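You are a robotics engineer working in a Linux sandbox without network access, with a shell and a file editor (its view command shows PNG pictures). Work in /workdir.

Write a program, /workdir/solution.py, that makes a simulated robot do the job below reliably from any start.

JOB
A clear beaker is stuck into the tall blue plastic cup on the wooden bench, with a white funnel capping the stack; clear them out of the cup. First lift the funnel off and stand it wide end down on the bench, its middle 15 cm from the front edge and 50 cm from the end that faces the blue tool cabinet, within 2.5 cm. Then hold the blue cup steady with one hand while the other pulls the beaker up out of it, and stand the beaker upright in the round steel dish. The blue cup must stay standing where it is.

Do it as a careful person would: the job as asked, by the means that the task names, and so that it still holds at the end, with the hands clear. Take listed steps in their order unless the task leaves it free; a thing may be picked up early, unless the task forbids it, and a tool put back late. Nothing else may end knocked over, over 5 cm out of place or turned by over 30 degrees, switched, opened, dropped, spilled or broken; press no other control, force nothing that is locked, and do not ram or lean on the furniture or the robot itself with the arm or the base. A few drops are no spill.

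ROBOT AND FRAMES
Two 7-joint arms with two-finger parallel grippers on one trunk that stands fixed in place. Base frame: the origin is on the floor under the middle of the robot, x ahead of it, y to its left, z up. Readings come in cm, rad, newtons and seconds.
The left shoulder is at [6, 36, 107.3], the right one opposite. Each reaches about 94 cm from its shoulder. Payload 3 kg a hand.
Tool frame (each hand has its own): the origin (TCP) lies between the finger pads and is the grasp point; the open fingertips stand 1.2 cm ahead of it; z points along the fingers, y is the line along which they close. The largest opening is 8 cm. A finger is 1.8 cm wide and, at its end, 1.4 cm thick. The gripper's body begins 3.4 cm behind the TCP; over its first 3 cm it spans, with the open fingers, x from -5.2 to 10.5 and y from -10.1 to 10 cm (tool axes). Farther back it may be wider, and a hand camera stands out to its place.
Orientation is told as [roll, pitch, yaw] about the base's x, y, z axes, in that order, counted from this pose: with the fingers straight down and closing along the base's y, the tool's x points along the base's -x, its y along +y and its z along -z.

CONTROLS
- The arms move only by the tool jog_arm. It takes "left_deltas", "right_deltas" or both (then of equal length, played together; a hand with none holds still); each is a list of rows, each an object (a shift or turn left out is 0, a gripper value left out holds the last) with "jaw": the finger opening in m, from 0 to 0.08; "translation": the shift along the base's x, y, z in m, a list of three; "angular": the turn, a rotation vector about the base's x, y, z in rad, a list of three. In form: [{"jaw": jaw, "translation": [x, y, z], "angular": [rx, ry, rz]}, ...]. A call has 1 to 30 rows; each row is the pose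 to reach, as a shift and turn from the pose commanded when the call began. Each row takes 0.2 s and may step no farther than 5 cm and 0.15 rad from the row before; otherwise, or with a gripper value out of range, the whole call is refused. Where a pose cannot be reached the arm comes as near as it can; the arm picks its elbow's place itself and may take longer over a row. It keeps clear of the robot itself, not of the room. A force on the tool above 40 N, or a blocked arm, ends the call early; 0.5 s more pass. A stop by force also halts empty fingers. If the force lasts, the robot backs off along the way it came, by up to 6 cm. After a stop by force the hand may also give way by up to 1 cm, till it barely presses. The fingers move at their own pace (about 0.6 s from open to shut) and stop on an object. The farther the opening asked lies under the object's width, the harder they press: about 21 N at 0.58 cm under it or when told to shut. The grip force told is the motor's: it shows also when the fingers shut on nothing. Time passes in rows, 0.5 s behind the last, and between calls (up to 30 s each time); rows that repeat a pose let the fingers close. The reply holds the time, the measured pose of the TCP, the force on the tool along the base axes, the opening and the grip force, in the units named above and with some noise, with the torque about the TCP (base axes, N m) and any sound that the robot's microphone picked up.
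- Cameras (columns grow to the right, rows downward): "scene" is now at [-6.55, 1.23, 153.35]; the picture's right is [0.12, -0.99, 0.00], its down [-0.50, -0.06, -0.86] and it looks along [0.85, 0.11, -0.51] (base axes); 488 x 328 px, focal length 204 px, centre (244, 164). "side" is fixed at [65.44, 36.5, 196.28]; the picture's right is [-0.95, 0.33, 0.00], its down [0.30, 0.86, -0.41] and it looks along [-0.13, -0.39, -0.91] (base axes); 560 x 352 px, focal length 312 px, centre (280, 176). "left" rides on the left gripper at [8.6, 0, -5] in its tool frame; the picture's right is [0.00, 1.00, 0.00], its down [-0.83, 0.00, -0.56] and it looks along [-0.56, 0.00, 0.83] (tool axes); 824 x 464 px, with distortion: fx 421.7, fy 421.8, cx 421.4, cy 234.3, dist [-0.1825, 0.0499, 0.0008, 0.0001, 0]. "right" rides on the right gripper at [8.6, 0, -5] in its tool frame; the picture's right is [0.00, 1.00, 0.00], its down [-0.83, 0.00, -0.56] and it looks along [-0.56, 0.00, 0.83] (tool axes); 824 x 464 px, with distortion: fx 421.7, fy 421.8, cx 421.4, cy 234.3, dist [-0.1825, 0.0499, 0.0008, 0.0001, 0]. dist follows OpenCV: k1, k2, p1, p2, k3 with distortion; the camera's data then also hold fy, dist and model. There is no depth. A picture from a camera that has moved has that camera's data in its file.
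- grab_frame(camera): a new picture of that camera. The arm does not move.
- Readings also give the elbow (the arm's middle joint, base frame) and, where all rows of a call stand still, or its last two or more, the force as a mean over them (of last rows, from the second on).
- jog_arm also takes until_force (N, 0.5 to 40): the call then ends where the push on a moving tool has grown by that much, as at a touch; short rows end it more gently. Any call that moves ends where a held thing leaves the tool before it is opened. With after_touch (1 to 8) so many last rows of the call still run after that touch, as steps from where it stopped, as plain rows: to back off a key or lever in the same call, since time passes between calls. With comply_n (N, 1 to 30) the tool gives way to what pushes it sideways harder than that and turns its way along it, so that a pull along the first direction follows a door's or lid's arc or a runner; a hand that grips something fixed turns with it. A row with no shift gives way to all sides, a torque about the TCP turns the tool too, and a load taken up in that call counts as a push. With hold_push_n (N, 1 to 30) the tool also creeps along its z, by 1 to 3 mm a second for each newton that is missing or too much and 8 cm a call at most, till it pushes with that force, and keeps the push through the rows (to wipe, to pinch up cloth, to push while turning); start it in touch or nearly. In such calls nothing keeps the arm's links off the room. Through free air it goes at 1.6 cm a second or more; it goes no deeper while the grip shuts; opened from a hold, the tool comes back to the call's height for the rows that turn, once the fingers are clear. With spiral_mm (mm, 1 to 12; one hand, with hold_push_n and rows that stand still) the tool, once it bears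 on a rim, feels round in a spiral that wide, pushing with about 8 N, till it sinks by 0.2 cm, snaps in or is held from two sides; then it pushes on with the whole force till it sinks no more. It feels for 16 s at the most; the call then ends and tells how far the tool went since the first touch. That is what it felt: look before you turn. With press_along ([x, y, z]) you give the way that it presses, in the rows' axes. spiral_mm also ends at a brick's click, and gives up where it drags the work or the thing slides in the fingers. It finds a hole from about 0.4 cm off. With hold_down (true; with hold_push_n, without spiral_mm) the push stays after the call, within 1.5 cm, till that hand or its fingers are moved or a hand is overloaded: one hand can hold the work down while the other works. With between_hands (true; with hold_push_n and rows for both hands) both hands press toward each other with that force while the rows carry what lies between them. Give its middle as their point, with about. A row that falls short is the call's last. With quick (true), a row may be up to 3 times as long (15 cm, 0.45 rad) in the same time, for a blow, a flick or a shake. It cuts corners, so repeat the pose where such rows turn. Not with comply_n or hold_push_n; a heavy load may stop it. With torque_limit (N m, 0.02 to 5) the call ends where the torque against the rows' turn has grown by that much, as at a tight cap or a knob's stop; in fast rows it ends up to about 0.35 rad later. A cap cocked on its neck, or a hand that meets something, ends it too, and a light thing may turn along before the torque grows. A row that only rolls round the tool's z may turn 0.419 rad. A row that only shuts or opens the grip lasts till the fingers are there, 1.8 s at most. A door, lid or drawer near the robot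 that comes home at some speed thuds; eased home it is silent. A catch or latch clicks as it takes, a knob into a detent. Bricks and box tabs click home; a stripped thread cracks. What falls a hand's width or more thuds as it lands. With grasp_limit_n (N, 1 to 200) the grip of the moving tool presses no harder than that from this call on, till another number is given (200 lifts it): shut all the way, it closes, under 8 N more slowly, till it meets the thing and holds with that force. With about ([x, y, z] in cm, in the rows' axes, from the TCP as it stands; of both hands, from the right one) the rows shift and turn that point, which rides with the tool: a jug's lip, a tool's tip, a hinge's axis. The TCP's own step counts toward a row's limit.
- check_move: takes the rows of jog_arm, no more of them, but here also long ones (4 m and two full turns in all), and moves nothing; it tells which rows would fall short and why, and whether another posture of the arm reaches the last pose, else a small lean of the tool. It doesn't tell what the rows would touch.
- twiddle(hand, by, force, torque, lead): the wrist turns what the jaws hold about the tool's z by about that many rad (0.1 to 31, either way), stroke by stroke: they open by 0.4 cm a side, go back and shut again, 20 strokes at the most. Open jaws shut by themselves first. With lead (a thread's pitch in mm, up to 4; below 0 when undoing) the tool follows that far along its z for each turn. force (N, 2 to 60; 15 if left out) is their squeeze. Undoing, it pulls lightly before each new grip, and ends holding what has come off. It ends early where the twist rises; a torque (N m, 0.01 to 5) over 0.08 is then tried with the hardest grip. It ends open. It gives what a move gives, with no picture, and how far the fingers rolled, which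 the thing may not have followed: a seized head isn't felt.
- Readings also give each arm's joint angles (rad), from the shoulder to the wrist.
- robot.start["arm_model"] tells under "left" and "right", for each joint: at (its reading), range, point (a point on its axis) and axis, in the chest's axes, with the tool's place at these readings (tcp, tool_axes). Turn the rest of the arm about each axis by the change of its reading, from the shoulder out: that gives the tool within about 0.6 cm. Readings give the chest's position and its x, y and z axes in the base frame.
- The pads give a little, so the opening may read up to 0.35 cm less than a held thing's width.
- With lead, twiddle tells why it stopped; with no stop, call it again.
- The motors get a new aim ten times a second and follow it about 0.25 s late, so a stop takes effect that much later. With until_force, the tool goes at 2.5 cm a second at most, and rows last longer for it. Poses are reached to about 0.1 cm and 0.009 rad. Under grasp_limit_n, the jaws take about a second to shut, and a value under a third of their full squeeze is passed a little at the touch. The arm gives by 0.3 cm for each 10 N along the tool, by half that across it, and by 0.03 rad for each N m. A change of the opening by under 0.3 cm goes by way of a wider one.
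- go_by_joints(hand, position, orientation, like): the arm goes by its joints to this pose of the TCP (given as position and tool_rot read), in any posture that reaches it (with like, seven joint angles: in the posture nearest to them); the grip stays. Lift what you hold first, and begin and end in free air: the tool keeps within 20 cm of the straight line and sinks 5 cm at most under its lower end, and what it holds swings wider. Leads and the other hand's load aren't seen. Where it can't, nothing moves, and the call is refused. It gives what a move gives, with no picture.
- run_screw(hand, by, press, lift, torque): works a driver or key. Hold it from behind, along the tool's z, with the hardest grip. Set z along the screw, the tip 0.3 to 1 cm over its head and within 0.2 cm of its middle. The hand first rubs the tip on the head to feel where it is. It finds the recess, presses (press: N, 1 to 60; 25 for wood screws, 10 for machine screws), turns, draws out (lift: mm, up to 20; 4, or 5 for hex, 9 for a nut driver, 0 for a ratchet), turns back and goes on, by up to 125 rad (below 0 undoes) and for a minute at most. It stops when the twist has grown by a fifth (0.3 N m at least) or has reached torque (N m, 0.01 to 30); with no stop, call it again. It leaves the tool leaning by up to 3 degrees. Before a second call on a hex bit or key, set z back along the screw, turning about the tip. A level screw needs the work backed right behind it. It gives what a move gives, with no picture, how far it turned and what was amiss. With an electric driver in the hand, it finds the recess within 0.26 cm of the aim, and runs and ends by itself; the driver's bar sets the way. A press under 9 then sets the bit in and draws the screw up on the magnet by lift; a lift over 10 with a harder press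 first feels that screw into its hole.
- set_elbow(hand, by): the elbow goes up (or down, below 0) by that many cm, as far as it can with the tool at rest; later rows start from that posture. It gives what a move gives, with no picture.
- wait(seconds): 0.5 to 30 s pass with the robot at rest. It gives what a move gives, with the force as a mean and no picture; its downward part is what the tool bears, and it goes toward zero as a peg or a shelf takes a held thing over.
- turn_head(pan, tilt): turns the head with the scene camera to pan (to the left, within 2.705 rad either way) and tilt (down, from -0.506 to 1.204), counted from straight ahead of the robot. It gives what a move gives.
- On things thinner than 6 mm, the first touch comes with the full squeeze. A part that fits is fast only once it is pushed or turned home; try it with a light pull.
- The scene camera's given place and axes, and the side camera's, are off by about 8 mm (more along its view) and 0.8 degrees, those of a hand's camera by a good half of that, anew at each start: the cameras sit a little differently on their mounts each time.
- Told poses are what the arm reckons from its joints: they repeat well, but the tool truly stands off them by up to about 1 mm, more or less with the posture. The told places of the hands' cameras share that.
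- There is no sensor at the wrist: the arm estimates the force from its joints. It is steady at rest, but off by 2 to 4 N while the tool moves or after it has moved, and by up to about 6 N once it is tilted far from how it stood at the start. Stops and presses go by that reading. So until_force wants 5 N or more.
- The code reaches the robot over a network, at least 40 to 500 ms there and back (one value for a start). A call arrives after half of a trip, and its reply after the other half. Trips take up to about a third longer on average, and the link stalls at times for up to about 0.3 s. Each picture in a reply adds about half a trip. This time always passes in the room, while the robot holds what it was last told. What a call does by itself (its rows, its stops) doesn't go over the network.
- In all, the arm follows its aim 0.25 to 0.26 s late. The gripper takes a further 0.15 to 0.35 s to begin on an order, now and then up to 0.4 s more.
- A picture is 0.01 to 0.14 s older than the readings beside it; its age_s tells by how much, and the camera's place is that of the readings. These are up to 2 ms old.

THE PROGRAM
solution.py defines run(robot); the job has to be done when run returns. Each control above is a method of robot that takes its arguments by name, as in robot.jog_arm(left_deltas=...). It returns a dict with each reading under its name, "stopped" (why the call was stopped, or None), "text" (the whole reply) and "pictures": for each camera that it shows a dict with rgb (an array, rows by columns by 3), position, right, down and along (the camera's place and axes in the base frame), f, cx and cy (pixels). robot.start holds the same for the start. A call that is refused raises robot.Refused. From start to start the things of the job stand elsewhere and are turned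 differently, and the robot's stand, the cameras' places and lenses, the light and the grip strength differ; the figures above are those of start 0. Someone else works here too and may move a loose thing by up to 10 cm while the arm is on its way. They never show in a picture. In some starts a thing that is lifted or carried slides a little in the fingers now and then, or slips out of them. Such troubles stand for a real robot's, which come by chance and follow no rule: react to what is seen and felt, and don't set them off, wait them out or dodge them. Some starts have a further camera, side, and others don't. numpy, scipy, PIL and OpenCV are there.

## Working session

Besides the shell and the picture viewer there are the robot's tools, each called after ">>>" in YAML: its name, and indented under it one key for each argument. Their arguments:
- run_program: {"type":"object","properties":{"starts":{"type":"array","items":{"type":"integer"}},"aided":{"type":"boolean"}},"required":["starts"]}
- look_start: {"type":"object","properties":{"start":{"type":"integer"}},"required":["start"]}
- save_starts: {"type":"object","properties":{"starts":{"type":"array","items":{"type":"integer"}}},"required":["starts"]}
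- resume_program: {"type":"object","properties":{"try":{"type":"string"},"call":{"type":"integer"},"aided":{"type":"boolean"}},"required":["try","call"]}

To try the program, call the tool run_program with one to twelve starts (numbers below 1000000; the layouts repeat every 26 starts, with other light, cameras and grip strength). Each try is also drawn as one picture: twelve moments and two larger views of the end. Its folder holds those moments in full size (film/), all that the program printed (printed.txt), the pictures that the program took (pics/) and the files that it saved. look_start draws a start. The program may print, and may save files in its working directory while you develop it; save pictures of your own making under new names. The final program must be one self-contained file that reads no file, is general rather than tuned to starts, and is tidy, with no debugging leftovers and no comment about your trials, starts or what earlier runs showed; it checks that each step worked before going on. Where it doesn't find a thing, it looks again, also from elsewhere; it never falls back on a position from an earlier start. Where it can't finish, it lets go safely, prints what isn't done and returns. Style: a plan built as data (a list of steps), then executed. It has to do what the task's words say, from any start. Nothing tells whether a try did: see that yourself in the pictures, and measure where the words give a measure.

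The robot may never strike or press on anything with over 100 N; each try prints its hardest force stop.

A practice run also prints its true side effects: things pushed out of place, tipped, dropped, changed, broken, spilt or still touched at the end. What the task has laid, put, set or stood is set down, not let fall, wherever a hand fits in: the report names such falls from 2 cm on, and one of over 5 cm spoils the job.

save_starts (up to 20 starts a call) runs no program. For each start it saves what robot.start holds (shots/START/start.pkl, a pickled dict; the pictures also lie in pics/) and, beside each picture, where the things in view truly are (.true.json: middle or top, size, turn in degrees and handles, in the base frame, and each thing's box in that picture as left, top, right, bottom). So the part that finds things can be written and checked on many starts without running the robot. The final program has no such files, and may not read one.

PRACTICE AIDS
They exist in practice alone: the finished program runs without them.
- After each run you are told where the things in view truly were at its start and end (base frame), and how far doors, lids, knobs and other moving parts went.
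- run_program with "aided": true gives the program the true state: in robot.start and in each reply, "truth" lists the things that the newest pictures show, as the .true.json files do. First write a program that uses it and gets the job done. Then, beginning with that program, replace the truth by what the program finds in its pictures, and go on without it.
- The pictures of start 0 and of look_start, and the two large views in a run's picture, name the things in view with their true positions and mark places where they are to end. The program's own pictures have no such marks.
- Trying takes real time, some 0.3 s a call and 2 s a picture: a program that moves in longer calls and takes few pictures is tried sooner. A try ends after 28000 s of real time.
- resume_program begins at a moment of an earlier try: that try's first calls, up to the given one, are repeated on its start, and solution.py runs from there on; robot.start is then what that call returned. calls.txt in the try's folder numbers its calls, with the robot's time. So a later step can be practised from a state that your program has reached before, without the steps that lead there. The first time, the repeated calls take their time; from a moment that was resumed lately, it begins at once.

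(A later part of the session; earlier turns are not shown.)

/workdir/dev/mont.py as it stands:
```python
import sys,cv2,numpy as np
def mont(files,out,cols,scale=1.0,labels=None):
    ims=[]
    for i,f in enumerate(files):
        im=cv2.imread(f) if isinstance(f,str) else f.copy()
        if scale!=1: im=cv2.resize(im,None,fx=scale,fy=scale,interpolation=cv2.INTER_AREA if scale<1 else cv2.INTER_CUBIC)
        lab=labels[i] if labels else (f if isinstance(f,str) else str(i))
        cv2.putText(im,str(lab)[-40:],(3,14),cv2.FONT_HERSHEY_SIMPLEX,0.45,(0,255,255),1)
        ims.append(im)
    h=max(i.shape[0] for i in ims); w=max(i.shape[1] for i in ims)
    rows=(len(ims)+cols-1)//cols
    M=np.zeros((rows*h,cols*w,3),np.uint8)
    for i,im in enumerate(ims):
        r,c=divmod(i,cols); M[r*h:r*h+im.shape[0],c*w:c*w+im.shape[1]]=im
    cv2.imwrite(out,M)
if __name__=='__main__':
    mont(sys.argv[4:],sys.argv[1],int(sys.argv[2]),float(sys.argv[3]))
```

View /workdir/dev/m1.png

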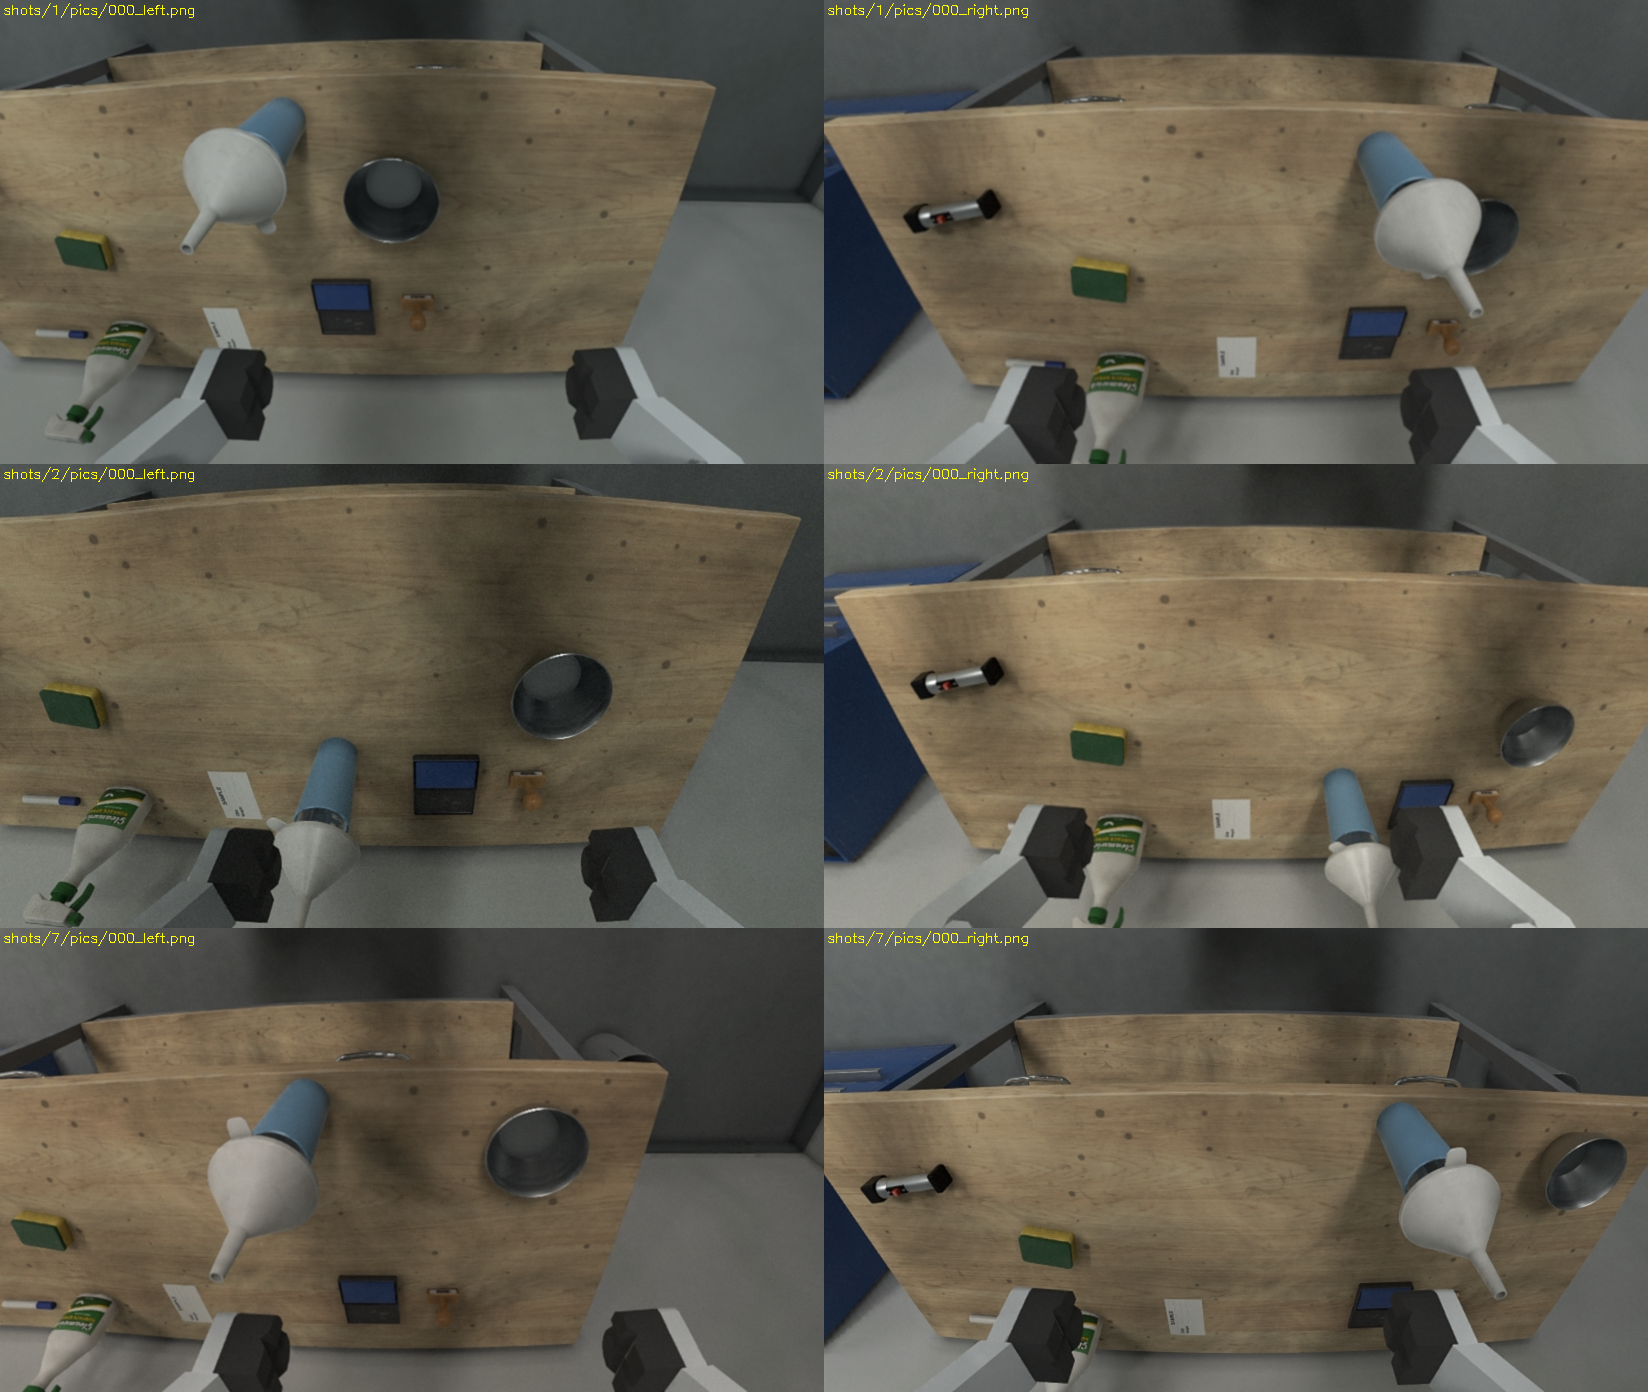

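```bash
cd /workdir; cat > dev/base0.py <<'E'
import numpy as np, cv2, pickle, time
from scipy.spatial.transform import Rotation as Rot
R0=np.diag([-1.,1,-1])
def rpy2R(r): return Rot.from_euler('xyz',r).as_matrix()@R0
def R2rpy(R): return Rot.from_matrix(R@R0).as_euler('xyz')
def aim(heading,pitch,flip=False):
    h,p=np.radians([heading,pitch])
    z=np.array([np.cos(h)*np.cos(p),np.sin(h)*np.cos(p),-np.sin(p)])
    y=np.array([-np.sin(h),np.cos(h),0])*(-1 if flip else 1)
    return np.column_stack([np.cross(y,z),y,z])
class Bot:
    def __init__(s,robot):
        s.r=robot; s.last=dict(robot.start); s.log=[]
    def upd(s,rep,tag=''):
        s.last.update(rep); s.log.append((tag,rep)); return rep
    def pose(s,h): return np.array(s.last[h+'_position']),rpy2R(s.last[h+'_tool_rot'])
    def rows(s,h,p,R,step=4.0,rot=0.12,jaw=None):
        p0,Rc=s.pose(h); d=np.array(p,float)-p0; w=Rot.from_matrix(R@Rc.T).as_rotvec()
        n=max(1,int(np.ceil(max(np.linalg.norm(d)/step,np.linalg.norm(w)/rot))))
        rows=[{'translation':list(d*k/n/100),'angular':list(w*k/n)} for k in range(1,n+1)]
        if jaw is not None:
            for r in rows: r['jaw']=jaw/100
        return rows
    def move(s,h,p,R,tag='',step=4.0,jaw=None,**kw):
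        while True:
            rows=s.rows(h,p,R,step=step,jaw=jaw)
            rep=s.upd(s.r.jog_arm(**{h+'_deltas':rows[:30]},**kw),tag)
            if len(rows)<=30 or rep['stopped']: break
        pp,RR=s.pose(h)
        print(tag,h,'err',np.round(pp-p,2),round(np.linalg.norm(Rot.from_matrix(R@RR.T).as_rotvec()),3),'q',rep.get(h+'_joint angles'),'elbow',rep.get(h+'_elbow'),'F',rep.get(h+'_contact_force'),'stop',rep['stopped'],'t',rep['time_s'],'pics',list(rep.get('pictures',{})))
        return rep
    def snap(s,c,tag=''):
        return s.upd(s.r.grab_frame(camera=c),tag)
    def save(s):
        pickle.dump(s.log,open('log.pkl','wb'))
E
cat > dev/e1.py <<'E'
def run(robot):
    b=Bot(robot)
    print([k for k in dir(robot) if not k.startswith('_')])
    print(robot.start.get('truth'))
    rep=b.move('left',[45,20,135],aim(0,90),'a')
    print(rep['text']); print({k:v for k,v in rep.items() if k not in('pictures','text')})
    rep=b.snap('left','s1'); print(rep['text']); print(list(rep))
    rep=robot.check_move(left_deltas=[{'translation':[0.2,0,-0.1]},{'translation':[0.45,-0.2,-0.2]}]); print(rep)
    rep=robot.check_move(left_deltas=[{'translation':[0.0,-0.3,0.05]}]); print(rep)
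    rep=robot.check_move(left_deltas=[{'translation':[0.1,0,0.0]}]); print(rep)
    # right hand: horizontal, camera up
    p=[55,-25,125]; R=aim(60,0,True)
    t=time.time()
    rep=b.upd(robot.go_by_joints(hand='right',position=p,orientation=list(R2rpy(R))),'gbj'); print(rep['text'])
    b.snap('right','r1'); b.snap('scene','r1');b.snap('side','r1')
    b.move('left',[50,10,128],aim(-80,45),'see right hand'); b.snap('left','see')
    b.move('right',[55,-25,125],aim(0,0,True),'r2'); b.snap('left','see2')
    b.move('right',[55,-25,125],aim(0,0,True),'r2',jaw=0); b.snap('right','closed');b.snap('scene','closed')
    b.save()
E
cat dev/base0.py dev/e1.py > solution.py
```

```text
(no output)
```

>>> run_program:
  starts: [0]
  aided: true

```text
start 0: the program ran to its end; ended at 16 s after 16 calls; force stops 0; side effects: none; picture: runs/003_start0/film.png
truly, at the start (base frame, cm): funnel middle [73.4, -8.9, 115.2], turned -110.0 degrees; side bench top top [81.5, 0.0, 90.0], turned -90.0 degrees; water cup middle [73.7, -7.9, 97.5], turned -110.0 degrees; lab beaker middle [73.8, -7.8, 107.3], turned -110.0 degrees; steel dish middle [59.9, 27.4, 93.0], turned -77.0 degrees
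truly, at the end (base frame, cm): funnel middle [73.4, -8.9, 115.2], turned -110.0 degrees; side bench top top [81.5, 0.0, 90.0], turned -90.0 degrees; water cup middle [73.7, -7.9, 97.5], turned -110.0 degrees; lab beaker middle [73.8, -7.8, 107.3], turned -110.0 degrees; steel dish middle [59.9, 27.4, 93.0], turned -77.0 degrees; sponge middle [78.0, -33.0, 91.6]
0.0, 105.0]}, {'name': 'lab beaker', 'centre': [73.8, -7.8, 107.3], 'size': [7.5, 7.1, 9.5], 'yaw': -110.0, 'tilt': 0, 'foot_top_z': [102.5, 112.0]}, {'name': 'steel dish', 'centre': [59.9, 27.4, 93.0], 'size': [14.0, 13.6, 6.0], 'yaw': -77.0, 'tilt': 0, 'foot_top_z': [90.0, 96.0]}], 'pictures': {}}
{'stopped': None, 'text': 'every row is in reach', 'every row is in reach': '', 'truth': [{'name': 'funnel', 'centre': [73.4, -8.9, 115.2], 'size': [13.5, 11.5, 12.5], 'yaw': -110.0, 'tilt': 2, 'foot_top_z': [108.8, 121.6]}, {'name': 'side bench top', 'top': [81.5, 0.0, 90.0], 'size': [148.8, 63.8], 'yaw': -90.0}, {'name': 'water cup', 'centre': [73.7, -7.9, 97.5], 'size': [7.8, 7.6, 15.0], 'yaw': -110.0, 'tilt': 0, 'foot_top_z': [90.0, 105.0]}, {'name': 'lab beaker', 'centre': [73.8, -7.8, 107.3], 'size': [7.5, 7.1, 9.5], 'yaw': -110.0, 'tilt': 0, 'foot_top_z': [102.5, 112.0]}, {'name': 'steel dish', 'centre': [59.9, 27.4, 93.0], 'size': [14.0, 13.6, 6.0], 'yaw': -77.0, 'tilt': 0, 'foot_top_z': [90.0, 96.0]}], 'pictures': {}}
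time_s: 5.4
left_position: [44.98, 20.02, 135.0]
left_tool_rot: [0.0, 0.002, -0.002]
left_contact_force: [-0.2, -0.1, 2.0]
left_wrist_torque: [-0.05, 0.08, 0.03]
left_gripper_width: 8.01
left_grasp_force: 0.0
left_joint angles: [0.293, -0.337, 0.072, 1.702, 0.024, 1.775, 0.365]
left_elbow: [3.29, 36.2, 139.78]
right_position: [54.98, -24.99, 125.0]
right_tool_rot: [-2.593, 1.568, 1.592]
right_contact_force: [1.6, -0.6, 1.0]
right_wrist_torque: [-0.01, 0.32, 0.23]
right_gripper_width: 8.01
right_grasp_force: 0.1
right_joint angles: [0.922, -0.679, -0.792, 2.47, 1.525, 0.693, 1.018]
right_elbow: [1.4, -51.78, 135.51]
chest position: [0.01, -0.0, 107.31]
chest axes: [[1.0, 0.0, 0.0], [0.0, 1.0, 0.0], [0.0, 0.0, 1.0]]
head pan, tilt: [0.124, 0.532]
see right hand left err [-0.03 -0.07 -0.04] 0.005 q [0.719, -0.421, -0.305, 2.159, 0.623, 0.997, -1.227] elbow [3.3, 41.62, 139.4] F [0.4, -0.1, 0.3] stop None t 10.2 pics []
r2 right err [0.06 0.02 0.04] 0.001 q [-0.829, -0.972, 1.002, 2.429, 2.85, 0.279, 1.054] elbow [-4.8, -13.89, 128.82] F [1.8, -0.5, 1.0] stop None t 13.6 pics []
r2 right err [ 0.   -0.02 -0.03] 0.002 q [-0.843, -0.991, 1.016, 2.431, 2.834, 0.281, 1.091] elbow [-4.79, -13.4, 128.22] F [2.4, 0.0, 1.1] stop None t 15.5 pics []
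```

```bash
cd /workdir; ls -R runs/003_start0 | head -60; cat runs/003_start0/calls.txt | cut -c1-200; sed -e "s/'truth': \[.*'pictures'/.../" runs/003_start0/printed.txt | cut -c1-700 | grep -v "^left_\|^right_\|^chest\|^head"
```

```text
runs/003_start0:
calls.txt
film
film.png
log.pkl
pics
printed.txt
solution.py

runs/003_start0/film:
00_0s.png
01_0s.png
02_5s.png
03_5s.png
04_6s.png
05_6s.png
06_14s.png
07_14s.png
08_16s.png
09_16s.png
10_16s.png
11_16s.png

runs/003_start0/pics:
000_left.json
000_left.png
000_right.json
000_right.png
000_scene.json
000_scene.png
000_side.json
000_side.png
002_left.json
002_left.png
008_right.json
008_right.png
009_scene.json
009_scene.png
010_side.json
010_side.png
012_left.json
012_left.png
015_left.json
015_left.png
017_right.json
017_right.png
018_scene.json
018_scene.png
1 1.3 s jog_arm
2 1.6 s grab_frame
3 2.0 s check_move
4 2.2 s check_move
5 2.5 s check_move
6 5.4 s go_by_joints
7 5.7 s grab_frame
8 6.1 s grab_frame
9 6.5 s grab_frame
10 10.2 s jog_arm
11 10.4 s grab_frame
12 13.6 s jog_arm
13 13.8 s grab_frame
14 15.5 s jog_arm
15 15.7 s grab_frame
16 16.1 s grab_frame
['Refused', 'start']
[{'name': 'funnel', 'centre': [73.4, -8.9, 115.2], 'size': [13.5, 11.5, 12.5], 'yaw': -110.0, 'tilt': 2, 'foot_top_z': [108.8, 121.6]}, {'name': 'side bench top', 'top': [81.5, 0.0, 90.0], 'size': [148.8, 63.8], 'yaw': -90.0}, {'name': 'water cup', 'centre': [73.7, -7.9, 97.5], 'size': [7.8, 7.6, 15.0], 'yaw': -110.0, 'tilt': 0, 'foot_top_z': [90.0, 105.0]}, {'name': 'lab beaker', 'centre': [73.8, -7.8, 107.3], 'size': [7.5, 7.1, 9.5], 'yaw': -110.0, 'tilt': 0, 'foot_top_z': [102.5, 112.0]}, {'name': 'steel dish', 'centre': [59.9, 27.4, 93.0], 'size': [14.0, 13.6, 6.0], 'yaw': -77.0, 'tilt': 0, 'foot_top_z': [90.0, 96.0]}]
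a left err [-0.08  0.   -0.02] 0.004 q [0.293, -0.335, 0.072, 1.702, 0.026, 1.778, 0.363] elbow [3.29, 36.2, 139.78] F [-1.6, -0.5, 2.1] stop None t 1.3 pics []
time_s: 1.3
left joints allow a turn about the tool's z of: [4.189, -1.745]
{'stopped': None, 'time_s': 1.3, 'left_position': [44.92, 20.0, 134.98], 'left_tool_rot': [0.0, 0.003, -0.003], 'left_contact_force': [-1.6, -0.5, 2.1], 'left_wrist_torque': [0.1, -0.21, 0.08], 'left_gripper_width': 8.01, 'left_grasp_force': 0.1, 'left_joint angles': [0.293, -0.335, 0.072, 1.702, 0.026, 1.778, 0.363], 'left_elbow': [3.29, 36.2, 139.78], 'right_position': [37.11, -17.5, 143.86], 'right_tool_rot': [0.0, 0.0, -0.002], 'right_contact_force': [1.7, 0.2, 1.3], 'right_wrist_torque': [-0.05, 0.29, -0.03], 'right_gripper_width': 8.01, 'right_grasp_force': 0.2, 'right_joint angles': [0.3, -0.356, 0.154, 1.45, 0.059, 2.042, 0.473], 'right_elbow': [2.39, -35.79, 139.8], "left joints all
taken
['stopped', 'text', 'taken', 'truth', 'pictures']
{'stopped': None, 'text': 'left hand would fall short: row 2 (row 2: the arm is stretched; short by 21.5 cm and 0.0 rad; no clear posture reaches the last pose from here)', 'left hand would fall short': 'row 2 (row 2: the arm is stretched; short by 21.5 cm and 0.0 rad; no clear posture reaches the last pose from here)', ...: {}}
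{'stopped': None, 'text': 'left hand would fall short: row 1 (row 1: the arm is stretched; short by 3.4 cm and 0.0 rad; no clear posture reaches the last pose from here; it does with the tool turned by [-0.524, 0.0, 0.0] rad about the base axes)', 'left hand would fall short': 'row 1 (row 1: the arm is stretched; short by 3.4 cm and 0.0 rad; no clear posture reaches the last pose from here; it does with the tool turned by [-0.524, 0.0, 0.0] rad about the base axes)', ...: {}}
{'stopped': None, 'text': 'every row is in reach', 'every row is in reach': '', ...: {}}
time_s: 5.4
see right hand left err [-0.03 -0.07 -0.04] 0.005 q [0.719, -0.421, -0.305, 2.159, 0.623, 0.997, -1.227] elbow [3.3, 41.62, 139.4] F [0.4, -0.1, 0.3] stop None t 10.2 pics []
r2 right err [0.06 0.02 0.04] 0.001 q [-0.829, -0.972, 1.002, 2.429, 2.85, 0.279, 1.054] elbow [-4.8, -13.89, 128.82] F [1.8, -0.5, 1.0] stop None t 13.6 pics []
r2 right err [ 0.   -0.02 -0.03] 0.002 q [-0.843, -0.991, 1.016, 2.431, 2.834, 0.281, 1.091] elbow [-4.79, -13.4, 128.22] F [2.4, 0.0, 1.1] stop None t 15.5 pics []
```

View /workdir/runs/003_start0/film.png

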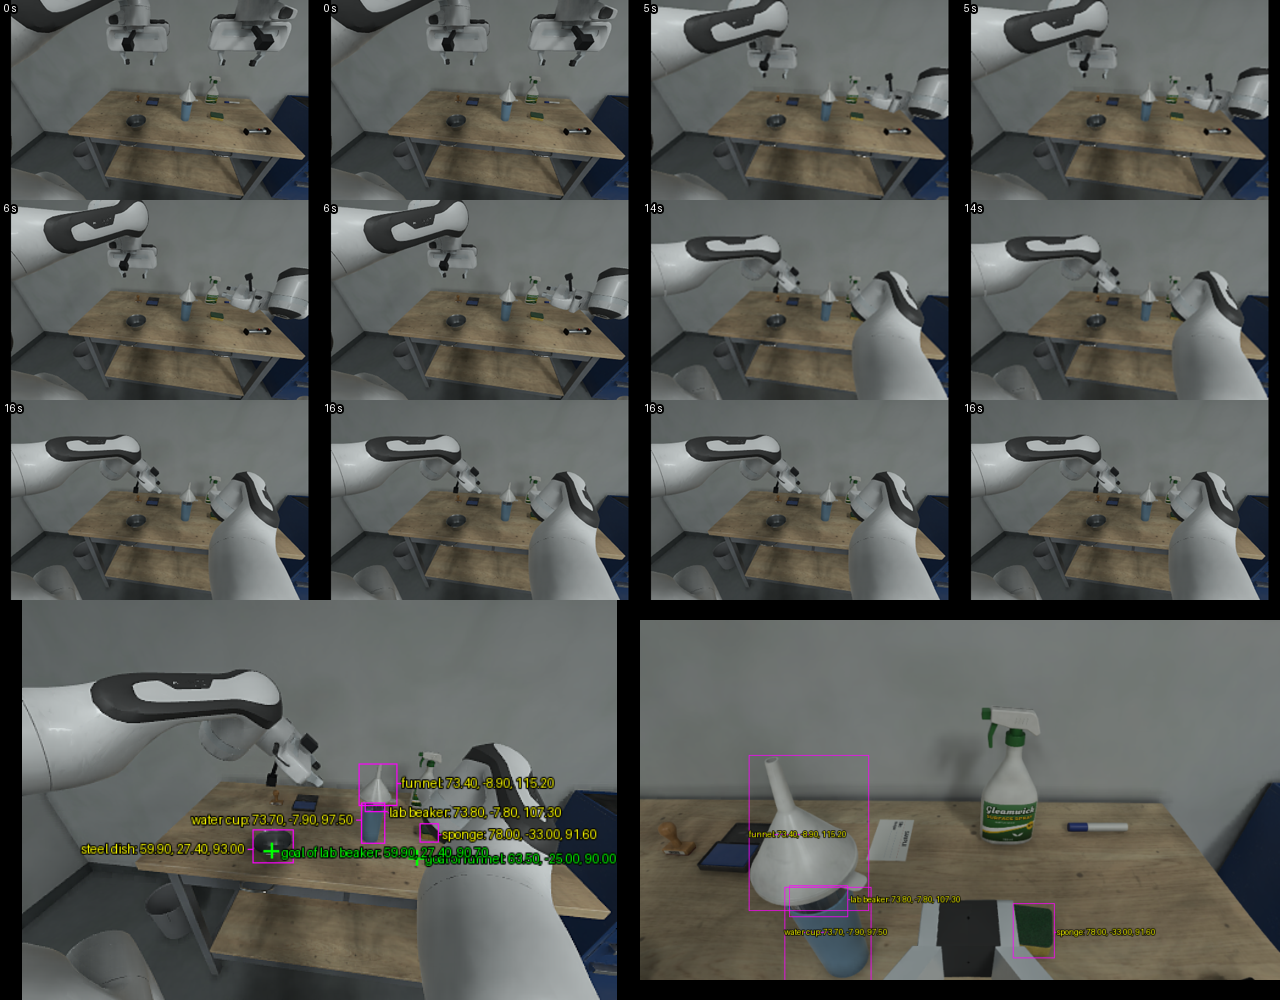

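```bash
cd /workdir; R=runs/003_start0/pics; python3 dev/mont.py dev/m1.png 2 1 $R/012_left.png $R/015_left.png $R/008_right.png $R/017_right.png
```

```text
(no output)
```

View /workdir/dev/m1.png

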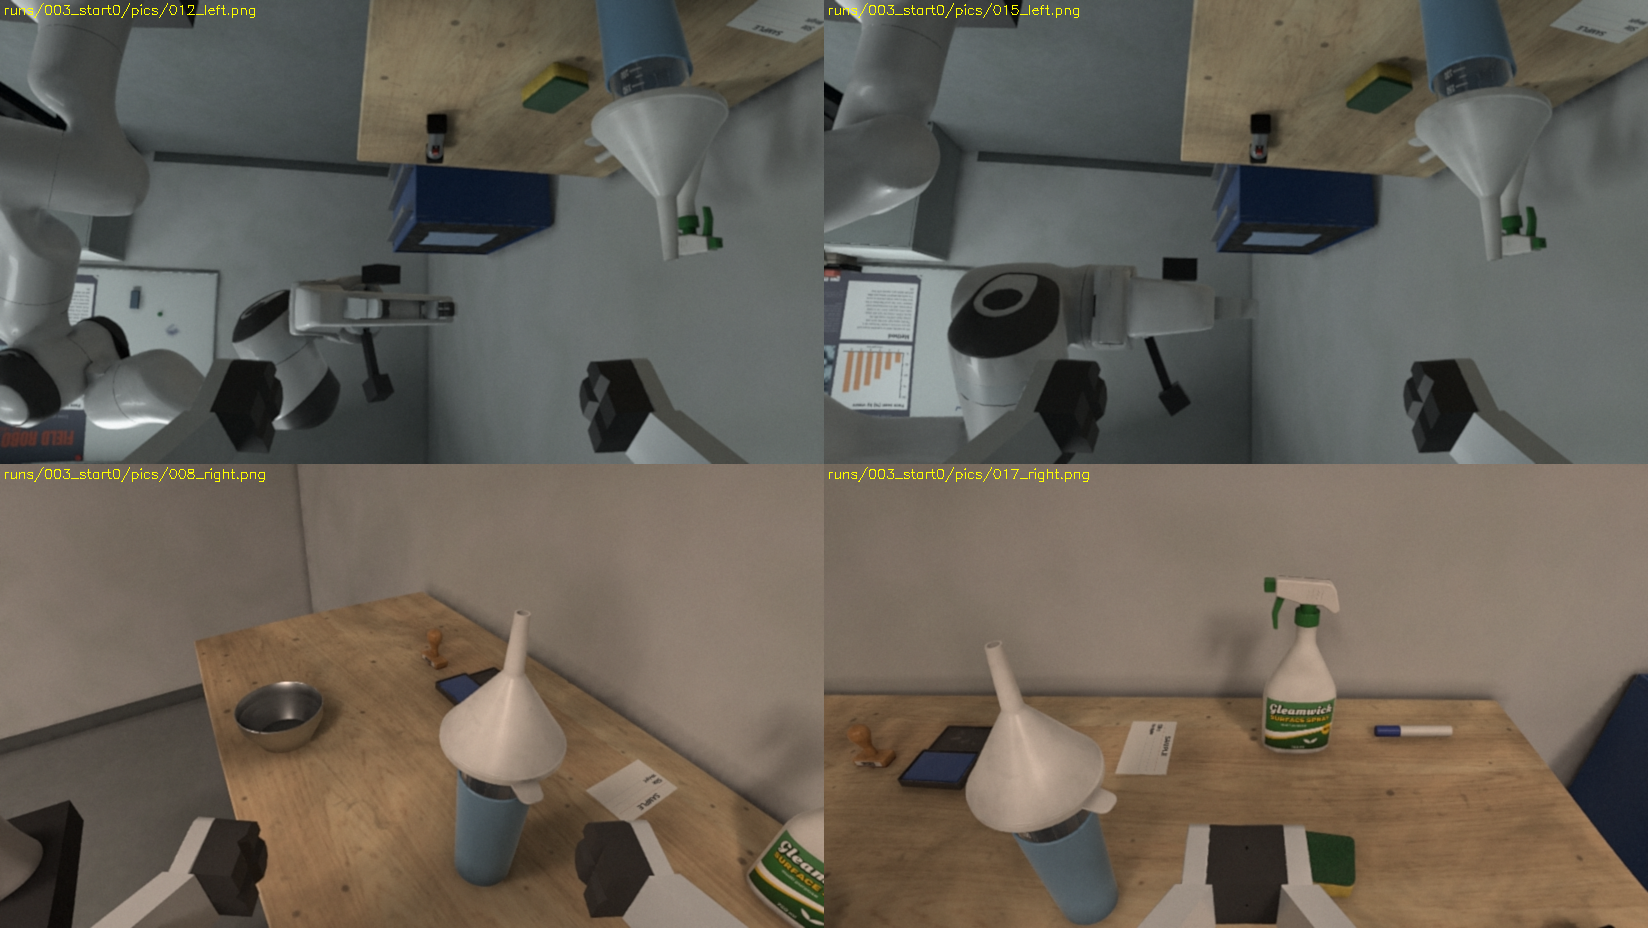

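```bash
cd /workdir; cat > dev/cam.py <<'E'
import numpy as np, cv2
def proj(pic,P):
    P=np.asarray(P,float); d=P-pic['position']
    z=d@pic['along']; x=d@pic['right']/z; y=d@pic['down']/z
    if 'dist' in pic:
        k1,k2,p1,p2,k3=pic['dist']; r2=x*x+y*y; s=1+k1*r2+k2*r2*r2+k3*r2**3
        x,y=x*s+2*p1*x*y+p2*(r2+2*x*x),y*s+p1*(r2+2*y*y)+2*p2*x*y
    return np.stack([pic['f']*x+pic['cx'],pic.get('fy',pic['f'])*y+pic['cy']],-1)
def rect(pic,o,u,v,ur,vr,res):
    a=np.arange(ur[0],ur[1],res); b=np.arange(vr[1],vr[0],-res)
    P=np.asarray(o)+a[None,:,None]*np.asarray(u)+b[:,None,None]*np.asarray(v)
    uv=proj(pic,P).astype(np.float32)
    return cv2.remap(pic['rgb'][...,::-1],uv[...,0],uv[...,1],cv2.INTER_CUBIC)
def grid(im,ur,vr,res,step=2):
    im=im.copy(); ov=im.copy()
    for a in np.arange(np.ceil(ur[0]/step)*step,ur[1],step):
        x=int(round((a-ur[0])/res)); cv2.line(ov,(x,0),(x,im.shape[0]),(0,255,255),1); cv2.putText(im,'%g'%a,(x+1,12),0,0.4,(0,255,255))
    for b in np.arange(np.ceil(vr[0]/step)*step,vr[1],step):
        y=int(round((vr[1]-b)/res)); cv2.line(ov,(0,y),(im.shape[1],y),(0,255,255),1); cv2.putText(im,'%g'%b,(1,y-1),0,0.4,(0,255,255))
    return cv2.addWeighted(im,0.75,ov,0.25,0)
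E
cat > dev/t1.py <<'E'
import sys; sys.path.insert(0,'dev')
from cam import *; from base0 import *
L=pickle.load(open('runs/003_start0/log.pkl','rb'))
pic=[r for t,r in L if t=='see2'][0]['pictures']['left']
R=aim(0,0,True)
ur,vr=(-24,4),(-9,13)
a=grid(rect(pic,[55,-25,125],R[:,2],R[:,0],ur,vr,0.035),ur,vr,0.035)
b=grid(rect(pic,[55,-15,125],R[:,2],R[:,0],ur,vr,0.035),ur,vr,0.035)
cv2.imwrite('dev/m1.png',cv2.convertScaleAbs(np.hstack([a,b]),alpha=1.6))
E
python3 dev/t1.py
```

```text
(no output)
```

View /workdir/dev/m1.png

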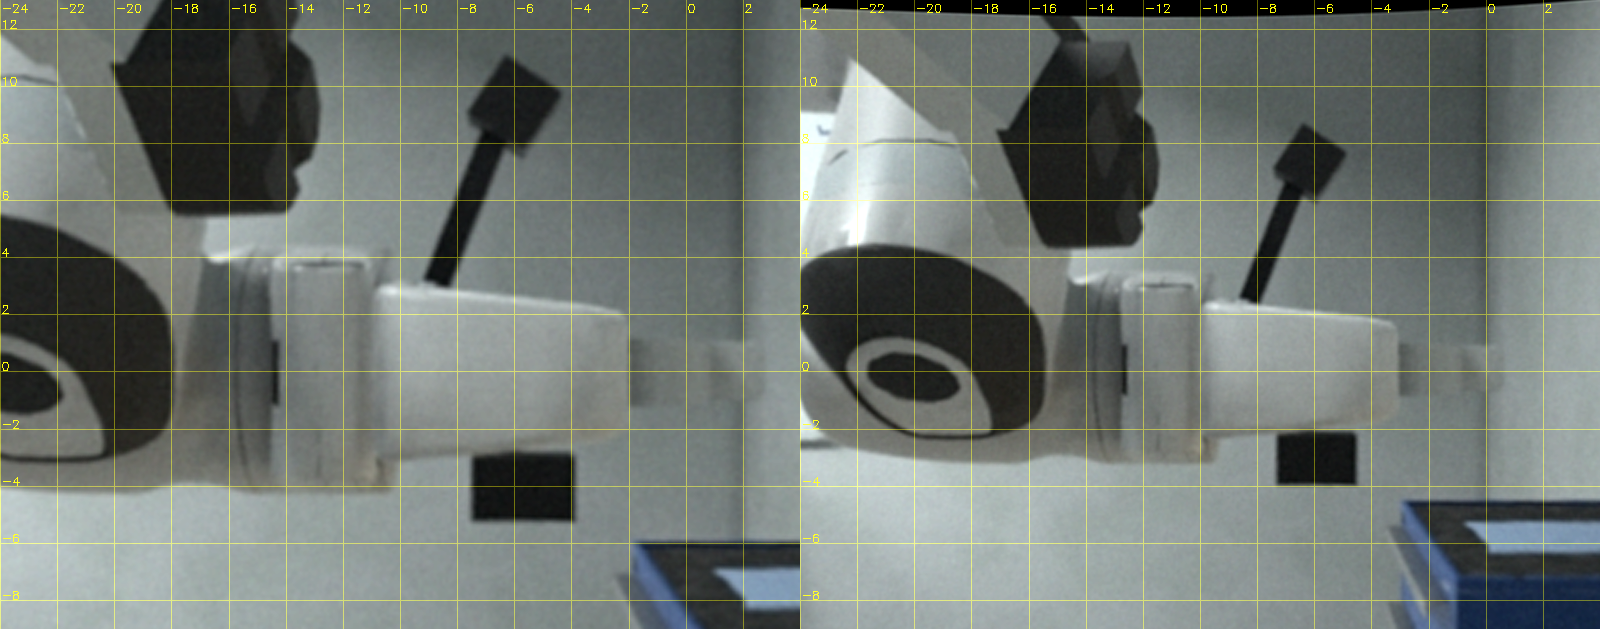

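```bash
cd /workdir; cat > dev/kin0.py <<'E'
import numpy as np
from scipy.spatial.transform import Rotation as Rot
class Arm:
    def __init__(s,m,chest=(0,0,107.3)):
        s.at=np.array(m['at']); s.lo,s.hi=np.array(m['range']).T
        s.pt=np.array(m['point'])+chest; a=np.array(m['axis']); s.ax=a/np.linalg.norm(a,axis=1)[:,None]
        s.tcp=np.array(m['tcp'])+chest; U,_,V=np.linalg.svd(np.array(m['tool_axes']).T); s.R=U@V
    def fk(s,q):
        R=np.eye(3); t=np.zeros(3); P=[];A=[]
        for i in range(7):
            P.append(R@s.pt[i]+t); A.append(R@s.ax[i])
            Ri=Rot.from_rotvec(s.ax[i]*(q[i]-s.at[i])).as_matrix()
            t=t+R@(s.pt[i]-Ri@s.pt[i]); R=R@Ri
        p=R@s.tcp+t; P=np.array(P);A=np.array(A)
        J=np.vstack([np.cross(A,p-P).T/100,A.T])
        return p,R@s.R,J,P,A
E
cat > dev/t2.py <<'E'
import sys; sys.path.insert(0,'dev')
from base0 import *; from kin0 import *
np.set_printoptions(precision=3,suppress=True,linewidth=150)
S=pickle.load(open('shots/0/start.pkl','rb'))
L=pickle.load(open('runs/003_start0/log.pkl','rb'))
arms={h:Arm(S['arm_model'][h]) for h in('left','right')}
for t,r in L:
    if 'left_position' in r:
        for h in arms:
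            p,R,J,P,A=arms[h].fk(r[h+'_joint angles'])
            print(t,h,p-r[h+'_position'],Rot.from_matrix(R@rpy2R(r[h+'_tool_rot']).T).as_rotvec(),P[3]-r[h+'_elbow'])
def track(arm,q,p1,R1,n=100):
    q=np.array(q,float); p0,R0_,*_=arm.fk(q); w=Rot.from_matrix(R1@R0_.T).as_rotvec()
    for k in range(1,n+1):
        pt=p0+(np.array(p1)-p0)*k/n; Rt=Rot.from_rotvec(w*k/n).as_matrix()@R0_
        for it in range(3):
            p,R,J,*_=arm.fk(q); e=np.r_[(pt-p)/100,Rot.from_matrix(Rt@R.T).as_rotvec()]
            q=np.clip(q+np.linalg.pinv(J)@e,arm.lo,arm.hi)
    return q
print(track(arms['left'],S['left_joint angles'],[45,20,135],aim(0,90)),'[0.293, -0.335, 0.072, 1.702, 0.026, 1.778, 0.363]')
print(track(arms['left'],[0.293, -0.335, 0.072, 1.702, 0.026, 1.778, 0.363],[50,10,128],aim(-80,45)),'[0.719, -0.421, -0.305, 2.159, 0.623, 0.997, -1.227]')
print(track(arms['right'],[0.922, -0.679, -0.792, 2.47, 1.525, 0.693, 1.018],[55,-25,125],aim(0,0,True)),'[-0.829, -0.972, 1.002, 2.429, 2.85, 0.279, 1.054]')
for h in arms:
    p,R,J,P,A=arms[h].fk(np.zeros(7)); print(h,p,R,P,A,sep='\n')
E
python3 dev/t2.py
```

```text
a left [ 0.018 -0.01  -0.05 ] [-0.     0.002 -0.   ] [ 0.033 -0.016  0.066]
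a right [ 0.06  -0.017  0.014] [-0.    -0.001  0.   ] [ 0.012  0.005 -0.04 ]
gbj left [-0.021  0.005  0.04 ] [ 0.    -0.003  0.001] [-0.03   0.003  0.061]
gbj right [-0.023  0.054 -0.052] [0.002 0.001 0.003] [0.012 0.015 0.023]
see right hand left [ 0.005  0.054 -0.036] [0.    0.001 0.001] [ 0.018  0.016 -0.046]
see right hand right [-0.011  0.022 -0.007] [0.004 0.    0.002] [-0.002 -0.049  0.027]
r2 left [ 0.006  0.033 -0.012] [0.    0.    0.001] [-0.018 -0.058 -0.061]
r2 right [-0.028 -0.058  0.011] [ 0.    -0.     0.003] [-0.019 -0.013 -0.042]
r2 left [-0.032 -0.01   0.011] [-0.002 -0.    -0.   ] [ 0.    0.04 -0.04]
r2 right [ 0.024 -0.003  0.013] [ 0.    -0.     0.002] [0.023 0.029 0.024]
[ 0.297 -0.336  0.069  1.702  0.023  1.775  0.367] [0.293, -0.335, 0.072, 1.702, 0.026, 1.778, 0.363]
[ 0.724 -0.421 -0.309  2.155  0.615  0.999 -1.222] [0.719, -0.421, -0.305, 2.159, 0.623, 0.997, -1.227]
[-0.819 -0.959  0.994  2.425  2.862  0.268  1.014] [-0.829, -0.972, 1.002, 2.429, 2.85, 0.279, 1.054]
left
[ -2.797  36.007 197.99 ]
[[ 1.  0.  0.]
 [-0.  1.  0.]
 [-0. -0.  1.]]
[[  6.     36.    107.3  ]
 [  6.     36.    107.3  ]
 [  5.999  35.997 138.901]
 [ 14.251  35.997 138.897]
 [  5.999  35.996 177.293]
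 [  5.999  35.996 177.293]
 [ -2.805  36.007 187.99 ]]
[[ 0.  0. -1.]
 [-0.  1.  0.]
 [-0.  0. -1.]
 [-0.  1. -0.]
 [ 0. -0. -1.]
 [-0.  1. -0.]
 [-0. -0. -1.]]
right
[ -2.796 -35.997 198.008]
[[ 1.  0. -0.]
 [-0.  1. -0.]
 [ 0.  0.  1.]]
[[  6.    -36.    107.3  ]
 [  6.    -36.    107.3  ]
 [  5.999 -36.002 138.902]
 [ 14.249 -35.996 138.901]
 [  5.997 -35.996 177.308]
 [  5.997 -35.996 177.308]
 [ -2.796 -35.998 188.008]]
[[ 0.  0.  1.]
 [ 0.  1.  0.]
 [-0.  0.  1.]
 [ 0.  1. -0.]
 [ 0.  0.  1.]
 [ 0.  1. -0.]
 [-0. -0.  1.]]
```

```bash
cd /workdir; cat > dev/t3.py <<'E'
import sys; sys.path.insert(0,'dev')
from base0 import *; from kin0 import *; from cam import *; from mont import mont
SPH=[(1,0,-8,0,5.5),(2,0,8,0,5.5),(2,0,0,12,5.5),(2,0,0,18,5.5),(3,0,0,24,5.5),(3,8.25,6,31.6,5.4),(3,8.25,1,31.6,5.4),(4,8.25,-6,31.6,5.4),(4,0,0,40,5.5),(5,0,0,47,5.5),(5,0,5,52,4.2),(5,0,8,57,3.3),(5,0,9.3,63,3.3),(5,0,8.2,70,5),(5,0,3,70,5),(6,0,-.9,70,5),(6,-8.8,0,66.5,4.8),(6,-8.8,0,71.5,4.6),(7,-8.8,0,77.5,4.5)]
def spheres(arm,q):
    def chain(q):
        R=np.eye(3); t=np.zeros(3); T=[]
        for i in range(7):
            Ri=Rot.from_rotvec(arm.ax[i]*(q[i]-arm.at[i])).as_matrix()
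            t=t+R@(arm.pt[i]-Ri@arm.pt[i]); R=R@Ri; T.append((R,t))
        return T
    Z=chain(np.zeros(7)); T=chain(q); out=[]
    for l,x,y,z,r in SPH:
        p=arm.pt[0]+[x,y,z]; R,t=Z[l-1]; p=R.T@(p-t); R,t=T[l-1]; out.append((R@p+t,r))
    return out
ims=[]
for i,c in[(2,'scene'),(7,'scene'),(7,'side'),(8,'side')]:
    S=pickle.load(open(f'shots/{i}/start.pkl','rb')); pic=S['pictures'][c]
    im=cv2.resize(cv2.convertScaleAbs(pic['rgb'][...,::-1],alpha=1.3),None,fx=1.6,fy=1.6)
    for h in('left','right'):
        for p,r in spheres(Arm(S['arm_model'][h]),S[h+'_joint angles']):
            z=(p-pic['position'])@pic['along']
            if z<15: continue
            u=proj(pic,p)*1.6; cv2.circle(im,(int(u[0]),int(u[1])),int(1.6*pic['f']*r/z),(0,255,0) if h=='left' else (0,0,255),1)
    ims.append(im)
mont(ims,'dev/m1.png',2)
E
python3 dev/t3.py
```

```text
(no output)
```

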